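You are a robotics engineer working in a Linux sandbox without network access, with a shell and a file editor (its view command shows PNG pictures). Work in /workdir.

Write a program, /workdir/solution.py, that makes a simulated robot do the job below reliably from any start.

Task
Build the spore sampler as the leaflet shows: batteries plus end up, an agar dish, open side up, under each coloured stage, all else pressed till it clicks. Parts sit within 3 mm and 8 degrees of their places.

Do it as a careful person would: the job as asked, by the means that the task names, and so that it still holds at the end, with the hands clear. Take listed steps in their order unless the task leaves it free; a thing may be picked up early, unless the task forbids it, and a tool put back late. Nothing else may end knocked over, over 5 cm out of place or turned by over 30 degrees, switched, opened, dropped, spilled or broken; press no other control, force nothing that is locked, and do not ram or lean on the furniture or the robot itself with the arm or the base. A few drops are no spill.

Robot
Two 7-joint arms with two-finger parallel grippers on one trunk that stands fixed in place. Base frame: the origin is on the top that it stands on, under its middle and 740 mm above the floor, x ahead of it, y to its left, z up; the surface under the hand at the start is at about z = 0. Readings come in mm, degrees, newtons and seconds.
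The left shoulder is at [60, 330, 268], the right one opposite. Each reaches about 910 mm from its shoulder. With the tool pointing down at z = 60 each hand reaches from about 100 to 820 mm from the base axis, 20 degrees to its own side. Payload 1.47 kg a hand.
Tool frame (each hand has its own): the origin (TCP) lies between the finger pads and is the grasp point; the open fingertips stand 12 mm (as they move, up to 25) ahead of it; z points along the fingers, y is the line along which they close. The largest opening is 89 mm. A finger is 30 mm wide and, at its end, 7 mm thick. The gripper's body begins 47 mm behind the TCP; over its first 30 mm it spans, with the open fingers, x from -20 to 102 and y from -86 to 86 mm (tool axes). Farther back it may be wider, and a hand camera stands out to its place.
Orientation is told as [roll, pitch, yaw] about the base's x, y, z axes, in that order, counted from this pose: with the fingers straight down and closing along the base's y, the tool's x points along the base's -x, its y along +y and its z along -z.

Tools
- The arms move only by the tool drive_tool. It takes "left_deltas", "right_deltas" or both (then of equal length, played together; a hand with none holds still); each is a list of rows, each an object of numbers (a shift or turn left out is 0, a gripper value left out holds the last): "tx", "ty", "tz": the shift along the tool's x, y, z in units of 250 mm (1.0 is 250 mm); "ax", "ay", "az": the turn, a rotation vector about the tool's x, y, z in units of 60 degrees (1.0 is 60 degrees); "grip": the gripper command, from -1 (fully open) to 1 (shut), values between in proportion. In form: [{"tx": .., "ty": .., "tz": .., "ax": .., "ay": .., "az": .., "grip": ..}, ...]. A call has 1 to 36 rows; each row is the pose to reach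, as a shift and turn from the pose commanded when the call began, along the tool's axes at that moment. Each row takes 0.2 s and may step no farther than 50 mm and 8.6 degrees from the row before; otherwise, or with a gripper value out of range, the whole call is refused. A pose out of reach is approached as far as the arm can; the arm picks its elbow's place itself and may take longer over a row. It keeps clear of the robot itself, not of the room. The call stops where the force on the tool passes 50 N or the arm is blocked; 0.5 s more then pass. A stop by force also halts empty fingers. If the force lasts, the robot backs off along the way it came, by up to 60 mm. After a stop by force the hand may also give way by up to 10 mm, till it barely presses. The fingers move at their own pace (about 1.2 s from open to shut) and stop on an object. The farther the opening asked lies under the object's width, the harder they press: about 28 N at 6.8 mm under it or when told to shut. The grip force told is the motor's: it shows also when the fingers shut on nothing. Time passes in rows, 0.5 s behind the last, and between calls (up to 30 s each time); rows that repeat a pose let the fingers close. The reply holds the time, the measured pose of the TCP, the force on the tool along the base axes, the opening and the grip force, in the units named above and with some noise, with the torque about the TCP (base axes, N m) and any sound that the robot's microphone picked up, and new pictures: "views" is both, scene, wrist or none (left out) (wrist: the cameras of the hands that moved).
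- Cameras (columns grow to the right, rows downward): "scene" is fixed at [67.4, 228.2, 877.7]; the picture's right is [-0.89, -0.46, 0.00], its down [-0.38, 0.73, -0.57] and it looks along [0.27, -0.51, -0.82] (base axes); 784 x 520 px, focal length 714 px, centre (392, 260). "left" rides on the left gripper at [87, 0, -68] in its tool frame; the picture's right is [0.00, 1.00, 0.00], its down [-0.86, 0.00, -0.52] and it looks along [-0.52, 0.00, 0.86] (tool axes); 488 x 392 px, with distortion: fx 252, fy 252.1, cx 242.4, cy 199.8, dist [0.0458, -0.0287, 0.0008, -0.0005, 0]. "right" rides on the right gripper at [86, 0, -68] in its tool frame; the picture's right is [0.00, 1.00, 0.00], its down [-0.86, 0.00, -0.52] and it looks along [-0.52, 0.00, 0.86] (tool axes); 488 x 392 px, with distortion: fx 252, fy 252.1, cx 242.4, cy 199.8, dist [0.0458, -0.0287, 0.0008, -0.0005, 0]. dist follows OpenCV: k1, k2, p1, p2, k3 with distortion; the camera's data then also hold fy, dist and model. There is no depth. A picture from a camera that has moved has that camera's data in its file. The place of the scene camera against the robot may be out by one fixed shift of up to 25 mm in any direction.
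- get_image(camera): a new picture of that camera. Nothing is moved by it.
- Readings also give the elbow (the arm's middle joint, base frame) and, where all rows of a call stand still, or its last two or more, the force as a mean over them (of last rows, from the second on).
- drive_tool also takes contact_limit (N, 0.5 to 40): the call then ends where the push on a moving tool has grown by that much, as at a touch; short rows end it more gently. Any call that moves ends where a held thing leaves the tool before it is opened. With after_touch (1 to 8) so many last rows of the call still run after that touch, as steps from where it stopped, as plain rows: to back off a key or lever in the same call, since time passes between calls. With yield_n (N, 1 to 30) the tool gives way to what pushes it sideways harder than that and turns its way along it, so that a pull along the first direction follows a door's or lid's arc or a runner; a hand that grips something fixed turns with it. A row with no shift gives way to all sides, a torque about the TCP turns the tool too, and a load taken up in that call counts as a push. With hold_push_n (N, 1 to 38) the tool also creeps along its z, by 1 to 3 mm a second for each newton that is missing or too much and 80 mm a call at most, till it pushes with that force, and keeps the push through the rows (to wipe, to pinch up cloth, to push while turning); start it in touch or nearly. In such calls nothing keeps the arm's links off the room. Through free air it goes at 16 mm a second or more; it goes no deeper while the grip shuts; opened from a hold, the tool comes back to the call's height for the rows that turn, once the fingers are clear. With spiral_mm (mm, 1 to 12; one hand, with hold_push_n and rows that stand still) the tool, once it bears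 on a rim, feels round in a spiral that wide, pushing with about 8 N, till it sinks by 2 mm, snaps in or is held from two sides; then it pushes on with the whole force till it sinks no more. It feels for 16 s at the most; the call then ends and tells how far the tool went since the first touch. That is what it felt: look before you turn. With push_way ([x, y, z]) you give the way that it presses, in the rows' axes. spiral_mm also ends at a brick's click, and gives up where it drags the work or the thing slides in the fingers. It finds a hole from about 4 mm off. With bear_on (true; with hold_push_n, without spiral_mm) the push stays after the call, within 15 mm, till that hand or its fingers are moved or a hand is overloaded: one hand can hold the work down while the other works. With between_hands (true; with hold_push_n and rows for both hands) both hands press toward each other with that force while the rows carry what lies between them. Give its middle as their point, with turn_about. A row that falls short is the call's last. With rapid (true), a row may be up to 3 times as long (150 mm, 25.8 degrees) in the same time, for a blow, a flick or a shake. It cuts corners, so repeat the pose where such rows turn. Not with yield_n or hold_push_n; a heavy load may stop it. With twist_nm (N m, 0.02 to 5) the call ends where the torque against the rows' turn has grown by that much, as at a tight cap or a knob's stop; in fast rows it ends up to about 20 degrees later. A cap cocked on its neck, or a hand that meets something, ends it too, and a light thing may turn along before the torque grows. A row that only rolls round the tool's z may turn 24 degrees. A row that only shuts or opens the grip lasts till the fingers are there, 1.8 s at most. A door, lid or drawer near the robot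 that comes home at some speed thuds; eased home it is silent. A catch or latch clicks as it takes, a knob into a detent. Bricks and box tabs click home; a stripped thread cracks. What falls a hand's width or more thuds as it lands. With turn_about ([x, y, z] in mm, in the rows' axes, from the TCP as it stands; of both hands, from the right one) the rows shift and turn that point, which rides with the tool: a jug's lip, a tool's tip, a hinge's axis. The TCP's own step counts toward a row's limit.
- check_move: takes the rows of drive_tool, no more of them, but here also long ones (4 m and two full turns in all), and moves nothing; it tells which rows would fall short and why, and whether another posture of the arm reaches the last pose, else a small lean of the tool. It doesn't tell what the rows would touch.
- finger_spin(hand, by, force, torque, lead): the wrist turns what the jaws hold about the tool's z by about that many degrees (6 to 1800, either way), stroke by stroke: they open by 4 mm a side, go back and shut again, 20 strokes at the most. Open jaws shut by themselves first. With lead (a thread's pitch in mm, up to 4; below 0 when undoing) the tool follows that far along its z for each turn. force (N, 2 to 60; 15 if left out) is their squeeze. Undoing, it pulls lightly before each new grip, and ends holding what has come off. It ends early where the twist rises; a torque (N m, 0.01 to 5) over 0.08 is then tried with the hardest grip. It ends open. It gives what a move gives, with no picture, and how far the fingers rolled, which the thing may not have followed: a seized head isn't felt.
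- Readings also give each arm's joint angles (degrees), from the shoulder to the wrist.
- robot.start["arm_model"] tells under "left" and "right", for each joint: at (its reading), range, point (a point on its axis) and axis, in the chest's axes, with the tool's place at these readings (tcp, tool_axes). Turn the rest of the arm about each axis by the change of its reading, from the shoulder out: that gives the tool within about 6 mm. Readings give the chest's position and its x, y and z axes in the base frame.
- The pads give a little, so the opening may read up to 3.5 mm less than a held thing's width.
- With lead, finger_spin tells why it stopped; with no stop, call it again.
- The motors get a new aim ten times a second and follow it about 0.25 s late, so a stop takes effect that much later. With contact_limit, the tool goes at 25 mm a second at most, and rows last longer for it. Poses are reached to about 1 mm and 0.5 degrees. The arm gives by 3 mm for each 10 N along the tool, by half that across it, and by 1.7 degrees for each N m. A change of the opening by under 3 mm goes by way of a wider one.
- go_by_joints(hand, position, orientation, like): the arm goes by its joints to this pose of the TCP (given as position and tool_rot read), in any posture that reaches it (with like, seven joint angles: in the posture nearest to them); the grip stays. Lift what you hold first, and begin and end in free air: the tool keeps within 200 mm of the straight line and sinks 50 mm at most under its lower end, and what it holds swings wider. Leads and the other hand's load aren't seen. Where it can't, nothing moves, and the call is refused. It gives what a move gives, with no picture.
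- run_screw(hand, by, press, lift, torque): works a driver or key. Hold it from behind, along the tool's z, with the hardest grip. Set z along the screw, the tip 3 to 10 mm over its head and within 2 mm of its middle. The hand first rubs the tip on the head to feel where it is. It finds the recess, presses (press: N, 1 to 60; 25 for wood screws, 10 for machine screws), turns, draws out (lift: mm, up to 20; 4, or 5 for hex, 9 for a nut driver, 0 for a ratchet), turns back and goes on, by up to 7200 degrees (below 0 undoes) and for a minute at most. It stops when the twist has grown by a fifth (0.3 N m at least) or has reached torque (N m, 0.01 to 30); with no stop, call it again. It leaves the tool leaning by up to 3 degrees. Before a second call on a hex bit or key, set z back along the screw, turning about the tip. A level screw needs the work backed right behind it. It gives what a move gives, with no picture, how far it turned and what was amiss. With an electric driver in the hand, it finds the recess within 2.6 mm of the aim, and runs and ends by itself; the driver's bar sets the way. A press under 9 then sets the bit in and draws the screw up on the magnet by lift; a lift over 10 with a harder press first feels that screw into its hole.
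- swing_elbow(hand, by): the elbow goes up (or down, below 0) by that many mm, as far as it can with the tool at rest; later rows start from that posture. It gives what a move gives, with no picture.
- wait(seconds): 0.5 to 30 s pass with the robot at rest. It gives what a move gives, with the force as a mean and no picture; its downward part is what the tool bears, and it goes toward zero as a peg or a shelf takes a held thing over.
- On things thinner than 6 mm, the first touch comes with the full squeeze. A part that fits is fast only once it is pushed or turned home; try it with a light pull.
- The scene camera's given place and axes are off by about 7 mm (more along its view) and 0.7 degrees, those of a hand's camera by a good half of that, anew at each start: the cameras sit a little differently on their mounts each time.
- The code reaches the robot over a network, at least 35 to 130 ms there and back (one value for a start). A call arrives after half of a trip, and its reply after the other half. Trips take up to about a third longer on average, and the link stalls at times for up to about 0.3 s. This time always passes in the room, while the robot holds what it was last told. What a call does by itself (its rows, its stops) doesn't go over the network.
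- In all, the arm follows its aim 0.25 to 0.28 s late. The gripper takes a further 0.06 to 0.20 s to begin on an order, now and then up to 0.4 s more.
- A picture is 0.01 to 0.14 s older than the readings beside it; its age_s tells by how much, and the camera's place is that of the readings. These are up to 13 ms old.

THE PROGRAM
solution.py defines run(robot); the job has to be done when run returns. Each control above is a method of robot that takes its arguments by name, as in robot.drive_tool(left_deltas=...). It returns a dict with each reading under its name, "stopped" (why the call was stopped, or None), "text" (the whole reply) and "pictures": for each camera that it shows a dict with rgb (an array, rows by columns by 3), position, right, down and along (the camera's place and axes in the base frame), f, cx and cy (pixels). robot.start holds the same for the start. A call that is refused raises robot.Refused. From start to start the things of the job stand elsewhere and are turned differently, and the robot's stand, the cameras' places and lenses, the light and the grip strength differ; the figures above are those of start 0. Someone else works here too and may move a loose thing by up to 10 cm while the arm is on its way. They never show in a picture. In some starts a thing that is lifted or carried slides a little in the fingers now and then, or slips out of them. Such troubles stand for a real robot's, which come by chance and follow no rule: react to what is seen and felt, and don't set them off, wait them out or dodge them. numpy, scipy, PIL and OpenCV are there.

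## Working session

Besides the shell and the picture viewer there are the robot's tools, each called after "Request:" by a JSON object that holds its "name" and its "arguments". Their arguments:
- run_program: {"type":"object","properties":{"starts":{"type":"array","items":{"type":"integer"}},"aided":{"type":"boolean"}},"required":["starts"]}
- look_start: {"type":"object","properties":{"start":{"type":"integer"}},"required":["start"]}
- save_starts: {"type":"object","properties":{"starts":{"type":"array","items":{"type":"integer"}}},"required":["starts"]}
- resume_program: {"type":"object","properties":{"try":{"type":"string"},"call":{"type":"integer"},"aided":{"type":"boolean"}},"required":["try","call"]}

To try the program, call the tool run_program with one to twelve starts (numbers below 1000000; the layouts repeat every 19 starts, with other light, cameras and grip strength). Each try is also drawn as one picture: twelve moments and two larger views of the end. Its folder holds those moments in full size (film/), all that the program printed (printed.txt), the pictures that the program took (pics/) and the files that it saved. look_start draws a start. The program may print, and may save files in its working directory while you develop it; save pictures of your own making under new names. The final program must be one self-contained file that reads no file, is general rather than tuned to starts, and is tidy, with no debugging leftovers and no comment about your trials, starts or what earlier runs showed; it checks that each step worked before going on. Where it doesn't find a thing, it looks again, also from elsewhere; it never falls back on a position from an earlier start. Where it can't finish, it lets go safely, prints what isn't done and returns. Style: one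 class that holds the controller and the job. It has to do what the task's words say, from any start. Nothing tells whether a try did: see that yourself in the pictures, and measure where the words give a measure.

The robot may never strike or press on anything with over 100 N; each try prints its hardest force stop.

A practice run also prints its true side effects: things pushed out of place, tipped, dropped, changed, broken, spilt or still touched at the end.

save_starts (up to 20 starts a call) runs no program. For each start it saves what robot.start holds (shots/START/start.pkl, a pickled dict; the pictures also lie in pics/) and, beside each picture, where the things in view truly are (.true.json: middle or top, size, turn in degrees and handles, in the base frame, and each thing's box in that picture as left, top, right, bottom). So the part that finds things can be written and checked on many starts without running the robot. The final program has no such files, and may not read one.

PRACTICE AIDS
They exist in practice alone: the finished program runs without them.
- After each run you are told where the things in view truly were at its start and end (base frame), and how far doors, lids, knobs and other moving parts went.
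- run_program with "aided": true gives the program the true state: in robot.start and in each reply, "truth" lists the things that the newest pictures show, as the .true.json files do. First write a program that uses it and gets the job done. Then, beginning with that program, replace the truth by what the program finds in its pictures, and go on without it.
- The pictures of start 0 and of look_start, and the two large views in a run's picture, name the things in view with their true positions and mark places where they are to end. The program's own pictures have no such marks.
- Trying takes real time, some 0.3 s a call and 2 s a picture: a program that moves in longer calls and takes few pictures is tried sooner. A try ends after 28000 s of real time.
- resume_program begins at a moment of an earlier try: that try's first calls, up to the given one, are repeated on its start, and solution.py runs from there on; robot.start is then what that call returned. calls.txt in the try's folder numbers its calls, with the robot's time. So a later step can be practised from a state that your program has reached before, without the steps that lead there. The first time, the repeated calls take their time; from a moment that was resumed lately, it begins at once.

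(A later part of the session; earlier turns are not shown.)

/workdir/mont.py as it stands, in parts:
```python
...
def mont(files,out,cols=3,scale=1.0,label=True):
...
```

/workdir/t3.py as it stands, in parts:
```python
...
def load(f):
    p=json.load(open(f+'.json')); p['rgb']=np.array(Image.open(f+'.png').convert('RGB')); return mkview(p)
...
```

```bash
cd /workdir && ls && wc -l src/* *.py && cat src/10_head.py src/15_geom.py src/20_motion.py
```

```text
ba0.py
dev_collect.py
fitbase.py
lib0.py
mont.py
pics
runs
shots
solution.py
src
start0
t1.py
t2.py
t3.py
tmp
tools_mont.py
vis0.py
   23 src/10_head.py
   60 src/15_geom.py
  121 src/20_motion.py
   43 ba0.py
   34 dev_collect.py
   27 fitbase.py
  119 lib0.py
   17 mont.py
  238 solution.py
    7 t1.py
   19 t2.py
   40 t3.py
   11 tools_mont.py
   62 vis0.py
  821 total
"""Builds the spore sampler of the leaflet with a two-armed robot.

The hand cameras map the table and are calibrated on the sampler's base. Each part
is then located by fitting its edges, gripped, measured in the fingers, lowered on
its seat by touch and checked. Lengths are in mm, angles in degrees, forces in N.
"""
from types import SimpleNamespace as Record

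import cv2
import numpy as np
from scipy.spatial.transform import Rotation

# ---------------------------------------------------------------------- the robot
HANDS = ("left", "right")
OTHER = {"left": "right", "right": "left"}
SIDE = {"left": 1, "right": -1}
UP = np.array([0.0, 0.0, 1.0])
TOOL_DOWN = np.diag([-1.0, 1.0, -1.0])
FULL_OPENING = 88.8
CAMERA_PLACE = np.array([87.0, 0.0, -68.0])
CAMERA_PITCH = 31.2
STAND = [  # x, y, half length, half width, rounding, bottom, top
    (0, 0, 0, 0, 50, 0, 60), (-10, 0, 85, 20, 7, 55, 102), (-15, 0, 15, 0, 24, 95, 900)]


def unit(v):
    v = np.asarray(v, float)
    return v / (np.linalg.norm(v, axis=-1, keepdims=True) + 1e-12)


def turn(axis, degrees):
    """Rotation matrices about a unit axis, for one angle or an array of them."""
    x, y, z = axis
    k = np.array([[0, -z, y], [z, 0, -x], [-y, x, 0]], float)
    a = np.radians(degrees)[..., None, None]
    return np.eye(3) + np.sin(a) * k + (1 - np.cos(a)) * (k @ k)


def spin(vector):
    """Rotation matrix of a rotation vector in degrees."""
    return turn(unit(vector), np.linalg.norm(vector))


def turn_between(a, b):
    """Rotation vector, in degrees, that takes the axes a to the axes b."""
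    return Rotation.from_matrix(b @ np.swapaxes(a, -1, -2)).as_rotvec(degrees=True)


def angle(a, b):
    return np.degrees(np.arccos(np.clip(np.sum(unit(a) * unit(b), -1), -1, 1)))


def swing(a, b):
    """The smallest rotation that takes the direction a to the direction b."""
    axis = np.cross(a, b)
    return turn(unit(axis) if np.linalg.norm(axis) > 1e-9 else (0, 1, 0), angle(a, b))


def tool_axes(yaw, pitch=0.0):
    return turn(UP, yaw) @ turn((0, 1, 0), pitch) @ TOOL_DOWN


def fingertip(opening):
    """How far the fingertips stand ahead of the TCP: they swing on 55 mm links."""
    return np.sqrt(55 ** 2 - (opening / 2 - 8.9) ** 2) - 30.0


def block(x, y, a, b, r, bottom, top, yaw=0.0):
    """An upright obstacle: a rectangle of half sizes a, b, grown by r."""
    return np.array([[x, y, a, b, r, bottom, top, np.radians(yaw)]], float)


def gaps(points, blocks):
    """Distance of each point to the nearest of the blocks; negative inside one."""
    x, y, a, b, r, bottom, top, yaw = blocks.T.astype(np.float32)
    p = np.asarray(points, np.float32)
    dx, dy, z = p[..., 0:1] - x, p[..., 1:2] - y, p[..., 2:3]
    u = np.abs(dx * np.cos(yaw) + dy * np.sin(yaw)) - a
    v = np.abs(dy * np.cos(yaw) - dx * np.sin(yaw)) - b
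    side = np.hypot(np.maximum(u, 0), np.maximum(v, 0)) + np.minimum(np.maximum(u, v), 0) - r
    height = np.maximum(z - top, bottom - z)
    outside = np.hypot(np.maximum(side, 0), np.maximum(height, 0))
    return (outside + np.minimum(np.maximum(side, height), 0)).min(-1)


class SporeSampler:
    """The controller and the job."""

    def __init__(self, robot):
        self.robot = robot
        self.state = robot.start
        self.chest = np.array(robot.start["chest position"], float)
        self.arms = {hand: self.arm_model(hand) for hand in HANDS}
        self.aim = {hand: self.pose(hand) for hand in HANDS}
        self.mount = {hand: np.zeros(6) for hand in HANDS}
        self.held = dict.fromkeys(HANDS)
        self.sounds = []
        self.fixtures = np.vstack([block(*row) for row in STAND])
        self.board = self.leaflet = self.base = None
        self.parts = []

    # ------------------------------------------------------------------ kinematics
    def arm_model(self, hand):
        """The arm's joints in the base frame, with all of them at zero."""
        model = self.robot.start["arm_model"][hand]
        points = np.array(model["point"] + [model["tcp"]], float) + self.chest
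        axes = np.vstack([unit(model["axis"]), model["tool_axes"]])
        for i, reading in enumerate(model["at"]):
            back = turn(axes[i], -reading)
            points[i + 1:] = points[i] + (points[i + 1:] - points[i]) @ back.T
            axes[i + 1:] = axes[i + 1:] @ back.T
        return Record(shoulder=points[0], links=np.diff(points, axis=0), axes=axes[:7],
                      tool=axes[7:].T, limits=np.array(model["range"], float))

    def forward(self, hand, q):
        """Joint points (the TCP last), joint axes and tool axes for rows of angles."""
        arm = self.arms[hand]
        axes, points = [], [np.tile(arm.shoulder, (len(q), 1))]
        frame = np.tile(np.eye(3), (len(q), 1, 1))
        for i in range(7):
            axes.append(frame @ arm.axes[i])
            frame = frame @ turn(arm.axes[i], q[:, i])
            points.append(points[-1] + frame @ arm.links[i])
        return np.stack(points, 1), np.stack(axes, 1), frame @ arm.tool

    def inverse(self, hand, positions, axes):
        """Elbow-up joint angles for tool poses, and how far each keeps from a limit."""
        arm = self.arms[hand]
        positions, axes = np.reshape(positions, (-1, 3)), np.reshape(axes, (-1, 3, 3))
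        out = positions - 200 * axes[:, :, 2] - arm.shoulder
        bearing = np.degrees(np.arctan2(out[:, 1], out[:, 0]))
        yaw = np.degrees(np.arctan2(-axes[:, 0, 1], axes[:, 1, 1]))
        q = np.tile([0.0, 0, 0, 110, 0, 70, 0], (len(out), 1))
        q[:, 0], q[:, 6] = bearing * arm.axes[0, 2], (bearing - yaw + 180) * arm.axes[6, 2]
        moved = [0, 1, 3, 4, 5, 6]
        for _ in range(16):
            points, joints, tool = self.forward(hand, q)
            miss = np.hstack([positions - points[:, 7], 200 * np.radians(turn_between(tool, axes))])
            if np.abs(miss).max() < 0.1:
                break
            j = np.dstack([np.cross(joints, points[:, 7:] - points[:, :7]), 200 * joints])[:, moved]
            step = np.linalg.solve(j @ j.transpose(0, 2, 1) + 60 * np.eye(6), j @ miss[..., None])
            step = np.degrees(step[..., 0])
            q[:, moved] += step * np.minimum(1, 25 / np.abs(step).max(1, keepdims=True).clip(1e-9))
        q[:, [0, 4, 6]] = (q[:, [0, 4, 6]] + 180) % 360 - 180
        room = np.minimum(q - arm.limits[:, 0], arm.limits[:, 1] - q).min(1)
        room = np.minimum(room, np.minimum(q[:, 3] - 24, np.abs(q[:, 5]) - 4))
        return q, np.where(np.abs(miss).max(1) < 0.5, room, -99)

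    # ------------------------------------------------------------------ readings
    def pose(self, hand):
        axes = Rotation.from_euler("xyz", self.state[hand + "_tool_rot"], degrees=True).as_matrix()
        return np.array(self.state[hand + "_position"], float), axes @ TOOL_DOWN

    def joints(self, hand):
        return np.array(self.state[hand + "_joint angles"], float)

    def opening(self, hand):
        return self.state[hand + "_gripper_width"]

    def force(self, hand):
        return np.array(self.state[hand + "_wrist_force"], float)

    def take(self, reply):
        self.state = reply
        self.sounds += [word.strip() for word in str(reply.get("heard") or "").split(",") if word]
        return reply["stopped"]

    # ------------------------------------------------------------------ moves
    def drive(self, hand, position, axes=None, pace=40.0, opening=None, rest=0, **options):
        """A straight move of the tool, pace mm to a row. Returns why it stopped, if it did."""
        start, frame = self.aim[hand]
        axes = frame if axes is None else axes
        shift, twist = (position - start) @ frame, turn_between(frame, axes) @ frame
        count = int(np.ceil(max(np.linalg.norm(shift) / pace, np.linalg.norm(twist) / 7, 1)))
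        count = min(count, 36 - rest)
        rows = []
        for i in [*range(1, count + 1)] + [count] * rest:
            values = np.r_[shift / 250, twist / 60] * i / count
            rows.append(dict(zip(("tx", "ty", "tz", "ax", "ay", "az"), values.tolist())))
            if opening is not None:
                rows[-1]["grip"] = float(np.clip(1 - 2 * opening / FULL_OPENING, -1, 1))
        stopped = self.take(self.robot.drive_tool(**{hand + "_deltas": rows}, **options))
        short = np.linalg.norm(self.pose(hand)[0] - position) > 12
        self.aim[hand] = self.pose(hand) if stopped or short else (np.array(position, float), axes)
        return stopped or ("fell short" if short else None)

    def shift(self, hand, by, **options):
        return self.drive(hand, self.aim[hand][0] + by, **options)

    def set_opening(self, hand, opening):
        return self.shift(hand, 0, opening=opening)

    def go(self, hand, position, axes, q):
        """A move by the joints. Returns why it failed, if it did."""
        angles = Rotation.from_matrix(axes @ TOOL_DOWN).as_euler("xyz", degrees=True)
        try:
            stopped = self.take(self.robot.go_by_joints(
                hand=hand, position=np.asarray(position, float).tolist(),
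                orientation=angles.tolist(), like=q.tolist()))
        except self.robot.Refused as refusal:
            return str(refusal)
        self.aim[hand] = self.pose(hand) if stopped else (np.array(position, float), axes)
        return stopped
```

```bash
cd /workdir && cat vis0.py fitbase.py dev_collect.py lib0.py mont.py
```

```text
import pickle,numpy as np,cv2
from scipy.optimize import least_squares
from scipy.spatial.transform import Rotation as Rot
from lib0 import rotm
np.set_printoptions(precision=2,suppress=True,linewidth=150)
def mkview(p):
    M=np.array([p['right'],p['down'],p['along']]).T; u,s,v=np.linalg.svd(M)
    return dict(p,R=u@v,c=np.array(p['position'],float),img=p['rgb'].astype(np.float32))
def proj(v,X,cal=np.zeros(6)):
    c=((X-v['c'])@v['R']-cal[:3])@rotm(np.radians(cal[3:6]))
    x,y=c[:,0]/c[:,2],c[:,1]/c[:,2]; r2=x*x+y*y; k1,k2,p1,p2,k3=v.get('dist',np.zeros(5))
    g=1+r2*(k1+r2*k2)
    u=np.c_[v['f']*(x*g+2*p1*x*y+p2*(r2+2*x*x))+v['cx'],v.get('fy',v['f'])*(y*g+p1*(r2+2*y*y)+2*p2*x*y)+v['cy']]
    u[(r2>2)|(c[:,2]<10)]=-1000
    return u
def measure(v,u,n,pol,rng,fingers=True):
    s=np.arange(-rng-1.5,rng+1.6,0.5); t=np.c_[-n[:,1],n[:,0]]
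    prof=0
    for o in(-1,0,1):
        g=(u+o*t)[:,None]+s[None,:,None]*n[:,None]
        prof=prof+cv2.remap(v['img'],g[...,0].astype(np.float32),g[...,1].astype(np.float32),cv2.INTER_CUBIC,borderMode=cv2.BORDER_REPLICATE)/3
    d=prof[:,2:]-prof[:,:-2]; m=np.sqrt((d*d).mean(2)); lum=d.mean(2)
    m=np.where(pol[:,None]==0,m,np.maximum(lum*pol[:,None],0))
    s=s[1:-1]; pk=(m[:,1:-1]>=m[:,:-2])&(m[:,1:-1]>m[:,2:])
    sc=np.where(pk,m[:,1:-1]*np.exp(-0.5*(s[1:-1]/rng)**2),0); k=sc.argmax(1)+1; i=np.arange(len(u))
    a,b,c=m[i,k-1],m[i,k],m[i,k+1]; off=s[k]+0.25*(a-c)/np.minimum(a-2*b+c,-1e-6)
    ok=(sc.max(1)>4)&(u[:,0]>4)&(u[:,0]<484)&(u[:,1]>4)&(u[:,1]<388)
    if fingers: ok&=~((u[:,1]>238)&((u[:,0]<160)|(u[:,0]>340)))
    return off,ok,b
def circle(cx,cy,z,r,n=40):
    a=np.arange(n)*2*np.pi/n; return np.c_[cx+r*np.cos(a),cy+r*np.sin(a),np.full(n,z)],np.c_[np.cos(a),np.sin(a),0*a]
def rect(cx,cy,z,a,b,n=12):
    P=[];N=[]; t=np.linspace(-.9,.9,n)
    for s in(-1,1):
        P+=[np.c_[cx+s*a+0*t,cy+b*t,z+0*t],np.c_[cx+a*t,cy+s*b+0*t,z+0*t]]; N+=[np.tile([s,0,0],(n,1)),np.tile([0,s,0],(n,1))]
    return np.vstack(P),np.vstack(N).astype(float)
def fit(views,model,x,free=None,rngs=(6,4,2.5,1.5,1.5),fingers=True):
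    """model(x,v)->(P,N,T,pol,cal,grp); model(x,v,True)->vis"""
    x=np.array(x,float); free=np.arange(len(x)) if free is None else np.array(free)
    for rng in rngs:
        obs=[]
        for v in views:
            P,N,T,pol,cal,grp,vis=model(x,v)
            u=proj(v,P,cal); t=proj(v,P+0.1*T,cal)-u; t/=np.linalg.norm(t,axis=1)[:,None]+1e-12; n=np.c_[t[:,1],-t[:,0]]
            n*=np.where(((proj(v,P+0.1*N,cal)-u)*n).sum(1)<0,-1,1)[:,None]
            off,ok,st=measure(v,u,n,pol,rng,fingers); ok&=vis
            obs.append((v,ok,(u+off[:,None]*n)[ok],n[ok],grp[ok]))
        def res(y):
            z=x.copy(); z[free]=y; o=[]
            for v,ok,q,n,g in obs:
                m=model(z,v); o.append(((proj(v,m[0][ok],m[4])-q)*n).sum(1))
            return np.concatenate(o+[1e-2*(y-x[free])])
        r=least_squares(res,x[free],loss='cauchy',f_scale=rng/5,max_nfev=8); x[free]=r.x
    e=r.fun[:-len(free)]; g=np.concatenate([o[4] for o in obs]); vi=np.concatenate([np.full(len(o[4]),i) for i,o in enumerate(obs)])
    return x,e,g,vi
def draw(v,P,cal,box=None,sc=4):
    u=proj(v,P,cal); 
    if box is None:
        c=u.mean(0).astype(int); box=(max(0,c[0]-60),max(0,c[1]-60),120,120)
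    im=cv2.resize(v['rgb'][box[1]:box[1]+box[3],box[0]:box[0]+box[2]],None,fx=sc,fy=sc,interpolation=cv2.INTER_CUBIC)
    for a in (u-box[:2]+0.5)*sc-0.5: cv2.circle(im,(int(round(a[0])),int(round(a[1]))),1,(255,0,255),-1)
    return im
from vis0 import *
from mont import mont
P=pickle.load(open('runs/003_start2/pics.pkl','rb'))
V=[mkview(p) for p in P if p['tag']=='base']
names='bx by yaw zt A B fx fa fb fh fa2 fb2 fa3 fb3 wx wy wr px pr rx ro ri rh'.split()
x0=[393,-80,-90,56,100,50,66.5,18.5,34.5,4,18.5,34.5,16.5,32.5,66.5,15,13.7,-72.5,5.6,-4,24,20.5,4]+[-1.977,2.403,3.934,-0.208,-0.471,0.245]+[-7.599,2.517,-0.73,0.144,-0.484,-0.496]
def model(x,v):
    bx,by,yaw,zt,A,B,fx,fa,fb,fh,fa2,fb2,fa3,fb3,wx,wy,wr,px,pr,rx,ro,ri,rh=x[:23]
    cal=x[23:29] if v['cam']=='left' else x[29:35]
    R=rotm(np.array([0,0,np.radians(yaw)])); o=np.array([bx,by,0]); c=(v['c']-o)@R
    E=[(rect(0,0,zt,A,B,20),0,'far'),(rect(fx,0,zt+fh,fa,fb),1,'far'),(rect(fx,0,zt,fa2,fb2),1,'near'),(rect(fx,0,zt+fh,fa3,fb3),-1,'near'),
       (circle(wx,wy,zt,wr,24),1,''),(circle(wx,-wy,zt,wr,24),1,''),(circle(px,0,zt,pr,24),1,''),(circle(rx,0,zt+rh,ro),0,'far'),(circle(rx,0,zt+rh,ri),0,'near'),(rect(0,0,zt,A,B,20),0,'near'),(circle(rx,0,zt,ro),0,'near'),(rect(fx,0,zt,fa3,fb3),-1,'far')]
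    Pp=np.vstack([e[0][0] for e in E]); N=np.vstack([e[0][1] for e in E]); pol=np.concatenate([np.full(len(e[0][0]),e[1]) for e in E]); grp=np.concatenate([np.full(len(e[0][0]),i) for i,e in enumerate(E)])
    kind=np.concatenate([np.full(len(e[0][0]),{'far':-1,'near':1,'':0}[e[2]]) for e in E])
    vis=(((c-Pp)*N).sum(1)*kind>=0)
    return Pp@R.T+o,N@R.T,np.cross([0,0,1],N)@R.T,pol,cal,grp,vis
if __name__=='__main__':
    x,e,g,vi=fit(V,model,x0,free=[0,1,2,3]+list(range(23,35)),rngs=(4,3))
    x,e,g,vi=fit(V,model,x,rngs=(3,2,1.5,1.5))
    print({n:round(a,2) for n,a in zip(names,x.tolist())},x[23:29],x[29:])
    for k in np.unique(g): print(k,(g==k).sum(),np.median(e[g==k]).round(2),np.median(abs(e[g==k])).round(2))
    print([np.median(abs(e[vi==k])).round(2).item() for k in np.unique(vi)])
    np.save('tmp/x003.npy',x)
    ims=[]
    for i in(1,12):
        m=model(x,V[i]); ims.append(draw(V[i],m[0][m[6]],m[4],(90,120,300,130) if i==1 else (170,40,160,200),4))
    mont(ims,'tmp/a.png',1)

import pickle
class Dev(SporeSampler):
    pics=[]
    def pic(s,h,tag):
        o=s.robot.get_image(camera=h); p=dict(o['pictures'][h]); p.update(tag=tag,cam=h,truth=o.get('truth'),read={k:v for k,v in s.state.items() if k not in('pictures','truth','text')}); s.pics.append(p)
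    def to(s,h,p,R):
        q,room=s.inverse(h,p,R)
        if room[0]<2: return False
        r=s.go(h,np.array(p,float),R,q[0])
        if r: print(h,p,r)
        return not r
    def vp(s,c,yaw,pitch):
        R=tool_axes(yaw,pitch); return np.array(c,float)-R@CAMERA_PLACE,R
    def park(s,h): s.to(h,[100,SIDE[h]*660,400],tool_axes(SIDE[h]*20))
def run(robot):
    s=Dev(robot); s.pics=[]
    for h in HANDS: s.drive(h,np.r_[s.pose(h)[0][:2],360])
    s.park('right')
    B=[t for t in robot.start['truth'] if 'base' in t['name']][0]['centre']; B=np.array([B[0],B[1],55.])
    for h,ys in(('left',(500,300,100,-100)),('right',(-700,-500,-300))):
        for x,yy in((230,ys),(470,ys[::-1])):
            for y in yy:
                for yaw in(0,-SIDE[h]*20,SIDE[h]*20,SIDE[h]*45):
                    if s.to(h,*s.vp([x,y,350],yaw,CAMERA_PITCH)): s.pic(h,'survey'); break
                else: print('no view',h,x,y)
        s.to(h,[B[0]-40,B[1]+SIDE[h]*100,300],tool_axes(SIDE[h]*40))
        d=B-s.arms[h].shoulder; az=np.degrees(np.arctan2(d[1],d[0]))
        for dy,pitch in((-155,30),(-100,0),(-35,0),(35,25),(100,0),(155,0)):
            R=tool_axes(az+180+dy,pitch); along=R@[-0.518,0,0.855]
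            if s.to(h,*s.vp(B-200*along,az+180+dy,pitch)): s.pic(h,'base')
            else: print('no cal',h,dy,end='; ')
        s.drive(h,s.pose(h)[0]+[0,SIDE[h]*60,130]); s.park(h)
    pickle.dump(dict(pics=s.pics,start=robot.start),open('pics.pkl','wb'))
import numpy as np, time, pickle, json
from scipy.spatial.transform import Rotation as Rot
np.set_printoptions(precision=2,suppress=True,linewidth=150)
R0=np.diag([-1.,1,-1])
def rpy(r,p,y): return Rot.from_euler('xyz',[r,p,y],degrees=True).as_matrix()@R0
def to_rpy(R): return [float(v) for v in Rot.from_matrix(R@R0).as_euler('xyz',degrees=True)]
def rotm(v):
    t=np.linalg.norm(v)
    if t<1e-12: return np.eye(3)
    x,y,z=v/t; K=np.array([[0,-z,y],[z,0,-x],[-y,x,0]])
    return np.eye(3)+np.sin(t)*K+(1-np.cos(t))*K@K
PTS=np.array([[0,0,0],[0,0,0],[0,0,293],[52.5,0,293],[-25,0,635.5],[-25,0,635.5],[-101,0,732.5],[-101,0,882.3]],float)
AX=np.array([[0,0,1],[0,1,0]]*3+[[0,0,1]],float)
LIM=np.array([[-175.0, 175.0], [-116.0, 118.0], [-175.0, 175.0], [-3.0, 181.0], [-175.0, 175.0], [-95.0, 178.0], [-175.0, 175.0]])
SH={'left':np.array([60,330,268.]),'right':np.array([60,-330,268.])}
SG={'left':np.array([-1,1,-1,1,-1,1,-1.]),'right':np.ones(7)}
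def fk(h,q):
    q=np.radians(q)*SG[h]; R=np.eye(3); p=SH[h].copy(); P=[];A=[]
    for i in range(7):
        P.append(p); A.append(R@AX[i]*SG[h][i]); R=R@rotm(AX[i]*q[i]); p=p+R@(PTS[i+1]-PTS[i])
    return p,R@np.diag([-1.,-1,1]),np.array(P),np.array(A)
def ik(h,p,R,q3=0):
    d=np.array(p)-SH[h]; az=np.degrees(np.arctan2(d[1],d[0]))
    yaw=np.degrees(np.arctan2(-R[0,1],R[1,1]))
    q=np.array([az,0,q3,110,0,70,(az-yaw+360)%360-180])*SG[h]
    use=[0,1,3,4,5,6]
    for it in range(60):
        t,T,P,A=fk(h,q)
        e=np.r_[p-t,200*Rot.from_matrix(R@T.T).as_rotvec()]
        if np.linalg.norm(e)<0.05: break
        J=np.vstack([np.cross(A,t-P).T,200*A.T])[:,use]
        dq=np.degrees(np.linalg.solve(J.T@J+25*np.eye(6),J.T@e)); q[use]+=dq*min(1,20/np.abs(dq).max())
    else: return None
    q[6]=(q[6]+180)%360-180
    if (q<LIM[:,0]).any() or (q>LIM[:,1]).any(): return None
    return q
CAM=np.array([[0,1,0],[-0.8554,0,-0.518],[-0.518,0,0.8554]]).T
class X:
    def __init__(s,robot):
        s.r=robot; s.last=robot.start; s.n=0; s.pics=[]
    def pose(s,h):
        return np.array(s.last[h+'_position'],float), rpy(*s.last[h+'_tool_rot'])
    def rows(s,h,p,R,grip=None,step=40,astep=8):
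        p0,Rc=s.pose(h)
        d=Rc.T@(np.array(p,float)-p0); rv=Rot.from_matrix(Rc.T@R).as_rotvec(degrees=True)
        n=int(max(1,np.ceil(np.linalg.norm(d)/step),np.ceil(np.linalg.norm(rv)/astep)))
        out=[]
        for i in range(1,n+1):
            a=d*i/n/250; b=rv*i/n/60
            row=dict(tx=a[0],ty=a[1],tz=a[2],ax=b[0],ay=b[1],az=b[2])
            row={k:float(v) for k,v in row.items()}
            if grip is not None: row['grip']=float(grip)
            out.append(row)
        return out
    def move(s,h,p,R,grip=None,step=40,hold=0,**kw):
        rows=s.rows(h,p,R,grip,step)
        rows+= [rows[-1]]*hold
        s.last=s.r.drive_tool(**{h+'_deltas':rows[:36]},**kw)
        return s.last
    def grip(s,h,w,n=1):
        s.last=s.r.drive_tool(**{h+'_deltas':[{'grip':float(np.clip(1-2*w/88.8,-1,1))}]*n})
        return s.last
    def go(s,h,p,R):
        for q3 in(0,8,-8,20,-20):
            q=ik(h,np.array(p,float),R,q3)
            if q is not None: break
        if q is None: print('no ik',p); return False
        try: s.last=s.r.go_by_joints(hand=h,position=[float(v) for v in p],orientation=to_rpy(R),like=[float(v) for v in q])
        except s.r.Refused as e: print('refused',p,e); return False
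        if s.last['stopped']: print('STOP',s.last['stopped'])
        s.q=q
        return True
    def show(s,h,tag=''):
        L=s.last
        print(tag,L[h+'_position'],L[h+'_tool_rot'],'F',L[h+'_wrist_force'],'T',L[h+'_torque'],'w',L[h+'_gripper_width'],L[h+'_gripper_force'],L.get('heard',''),(L['stopped'] or '')[:0 if 'as was asked' in (L['stopped'] or '') else 300],'STOP' if L['stopped'] else '')
    def pic(s,c,tag=''):
        o=s.r.get_image(camera=c)
        p=dict(o['pictures'][c]); p['tag']=tag; p['cam']=c; p['truth']=o.get('truth'); p['read']={k:v for k,v in s.last.items() if k not in('pictures','truth','text')}
        s.pics.append(p)
        return p
    def save(s): pickle.dump(s.pics,open('pics.pkl','wb'))
    def view(s,target,dist,yaw,pitch):
        R=Rot.from_euler('z',yaw,degrees=True).as_matrix()@rpy(0,pitch,0)
        c=np.array(target,float)-dist*(R@CAM)[:,2]
        return c-R@np.array([87,0,-68.]),R

def tip(w): return 12+55*np.cos(np.arcsin((35.465-(88.8-w)/2)/55))-42.04
def G(w): return float(np.clip(1-2*w/88.8,-1,1))

def pick(x,h,c,foot,w,up,yaw,tag):
    R=rpy(0,0,yaw); z=foot+up+tip(w)
    x.go(h,[c[0],c[1],280],R)
    x.move(h,[c[0],c[1],z+60],R,grip=G(min(88,w+16)))
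    x.move(h,[c[0],c[1],z+20],R,step=20)
    x.move(h,[c[0],c[1],z],R,step=5,contact_limit=6)
    x.pic(h,tag+'_open')
    x.grip(h,0); x.show(h,tag+' grip')
    off=x.pose(h)[0][2]-foot
    x.move(h,[c[0],c[1],280],R); x.pic(h,tag+'_held')
    return off
def above(x,h,c,z,yaw):
    R=rpy(0,0,yaw)
    x.go(h,[c[0],c[1],max(280,z+50)],R)
    x.move(h,[c[0],c[1],z+15],R); x.move(h,[c[0],c[1],z],R)
def step(x,h,dz,n=1,hold=2,**kw):
    rows=[{'tz':dz*(i+1)/n/250} for i in range(n)]
    x.last=x.r.drive_tool(**{h+'_deltas':rows+rows[-1:]*hold},**kw)
def truth(x,h,name,c):
    p=x.pic(h,name+'_done')
    print('   TRUTH',[(t['name'],t['centre'],t['foot_top_z'],t['tilt'],t['size'],t['yaw']) for t in p['truth'] if name in t['name'] and abs(t['centre'][0]-c[0])<30 and abs(t['centre'][1]-c[1])<30])
def seat(x,h,off,tag,w,lead=20):
    step(x,h,lead+4,(lead+4)//2,0,contact_limit=3); x.show(h,tag+' touch foot %.1f'%(x.pose(h)[0][2]-off))
    snap='heard' in x.last
    for i in range(14):
        if snap or x.last[h+'_wrist_force'][2]>14: break
        step(x,h,0.8); snap='heard' in x.last
        if snap or i%3==2: x.show(h,' push foot %.1f'%(x.pose(h)[0][2]-off))
    x.pic(h,tag+'_in')
    x.grip(h,w+10); x.show(h,' open'); step(x,h,-70,3)
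import sys, numpy as np, cv2
from PIL import Image
def mont(files,out,cols=3,scale=1.0,label=True):
    ims=[]
    for f in files:
        im=np.array(Image.open(f).convert('RGB')) if isinstance(f,str) else f
        if scale!=1: im=cv2.resize(im,None,fx=scale,fy=scale,interpolation=cv2.INTER_CUBIC if scale>1 else cv2.INTER_AREA)
        im=np.ascontiguousarray(im)
        if label and isinstance(f,str): cv2.putText(im,f.split('/')[-1][:-4],(4,14),0,0.45,(255,0,255),1)
        ims.append(im)
    H=max(i.shape[0] for i in ims); W=max(i.shape[1] for i in ims)
    cols=min(cols,len(ims)); rows=(len(ims)+cols-1)//cols
    M=np.zeros((rows*H,cols*W,3),np.uint8)
    for k,i in enumerate(ims): M[k//cols*H:k//cols*H+i.shape[0],k%cols*W:k%cols*W+i.shape[1]]=i
    Image.fromarray(M).save(out)
if __name__=='__main__':
    mont(sys.argv[4:],sys.argv[1],int(sys.argv[2]),float(sys.argv[3]))
```

```bash
cd /workdir && cat > t4.py <<'E'
import pickle,sys,glob,numpy as np
from mont import mont
f=glob.glob('runs/0[01][089]_start%s/pics.pkl'%sys.argv[1])[0]
D=pickle.load(open(f,'rb'))
P=[p for p in D['pics'] if p['tag']==sys.argv[2]]
mont([p['rgb'] for p in P],'tmp/a.png',4,float(sys.argv[3]) if len(sys.argv)>3 else 1)
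print([ (p['cam'],np.round(p['position']).tolist()) for p in P])
for t in D['start']['truth']: print({k:t[k] for k in t if k!='box'})
print(P[0].keys())
E
python t4.py 4 survey
```

```text
[('left', [230.0, 499.0, 349.0]), ('left', [230.0, 300.0, 349.0]), ('left', [230.0, 99.0, 349.0]), ('left', [230.0, -99.0, 350.0]), ('left', [471.0, -99.0, 349.0]), ('left', [471.0, 99.0, 350.0]), ('left', [471.0, 299.0, 350.0]), ('left', [470.0, 500.0, 349.0]), ('right', [231.0, -700.0, 349.0]), ('right', [230.0, -501.0, 350.0]), ('right', [231.0, -301.0, 350.0]), ('right', [471.0, -300.0, 350.0]), ('right', [471.0, -501.0, 350.0]), ('right', [470.0, -700.0, 350.0])]
{'name': 'sampler base', 'centre': [393.0, 20.0, 35.0], 'size': [200.0, 100.0, 51.0], 'yaw': -90.0, 'tilt': 0, 'foot_top_z': [9.0, 60.0]}
{'name': 'agar dish', 'centre': [543.0, -246.0, 12.0], 'size': [39.0, 39.0, 15.0], 'yaw': -145.0, 'tilt': 16, 'foot_top_z': [-2.0, 27.0]}
{'name': 'agar dish', 'centre': [370.0, -273.0, 17.0], 'size': [39.0, 39.0, 15.0], 'yaw': 179.0, 'tilt': 0, 'foot_top_z': [9.0, 24.0]}
{'name': 'agar dish', 'centre': [373.0, -118.0, 17.0], 'size': [39.0, 39.0, 15.0], 'yaw': -4.0, 'tilt': 0, 'foot_top_z': [9.0, 24.0]}
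{'name': 'agar dish', 'centre': [225.0, -41.0, 17.0], 'size': [39.0, 39.0, 15.0], 'yaw': -163.0, 'tilt': 0, 'foot_top_z': [9.0, 24.0]}
{'name': 'agar dish', 'centre': [302.0, -18.0, 17.0], 'size': [39.0, 39.0, 15.0], 'yaw': 169.0, 'tilt': 0, 'foot_top_z': [9.0, 24.0]}
{'name': 'sampler battery', 'centre': [217.0, -194.0, 34.0], 'size': [26.0, 26.0, 50.0], 'yaw': -13.0, 'tilt': 0, 'foot_top_z': [9.0, 59.0]}
{'name': 'sampler battery', 'centre': [189.0, -322.0, 13.0], 'size': [26.0, 26.0, 50.0], 'yaw': 179.0, 'tilt': 90, 'foot_top_z': [-3.0, 28.0]}
{'name': 'purple jet stage', 'centre': [385.0, 193.0, 23.0], 'size': [56.0, 56.0, 27.0], 'yaw': -135.0, 'tilt': 0, 'foot_top_z': [9.0, 36.0]}
{'name': 'blue jet stage', 'centre': [468.0, 305.0, 23.0], 'size': [56.0, 56.0, 27.0], 'yaw': -90.0, 'tilt': 0, 'foot_top_z': [9.0, 36.0]}
{'name': 'green jet stage', 'centre': [483.0, 215.0, 23.0], 'size': [56.0, 56.0, 27.0], 'yaw': -90.0, 'tilt': 0, 'foot_top_z': [9.0, 36.0]}
{'name': 'yellow jet stage', 'centre': [378.0, 305.0, 23.0], 'size': [56.0, 56.0, 27.0], 'yaw': -90.0, 'tilt': 0, 'foot_top_z': [9.0, 36.0]}
{'name': 'red jet stage', 'centre': [143.0, 153.0, 14.0], 'size': [56.0, 56.0, 27.0], 'yaw': 98.0, 'tilt': 0, 'foot_top_z': [0.0, 27.0]}
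{'name': 'inlet cone', 'centre': [242.0, 84.0, 29.0], 'size': [56.0, 56.0, 40.0], 'yaw': -14.0, 'tilt': 0, 'foot_top_z': [9.0, 49.0]}
{'name': 'dust cap', 'centre': [248.0, -103.0, 17.0], 'size': [27.0, 27.0, 16.0], 'yaw': -92.0, 'tilt': 0, 'foot_top_z': [9.0, 25.0]}
{'name': 'flow meter', 'centre': [325.0, -246.0, 47.0], 'size': [19.0, 19.0, 75.0], 'yaw': 57.0, 'tilt': 0, 'foot_top_z': [9.0, 84.0]}
dict_keys(['position', 'right', 'down', 'along', 'f', 'cx', 'cy', 'fy', 'dist', 'model', 'age_s', 'rgb', 'tag', 'cam', 'truth', 'read'])
```

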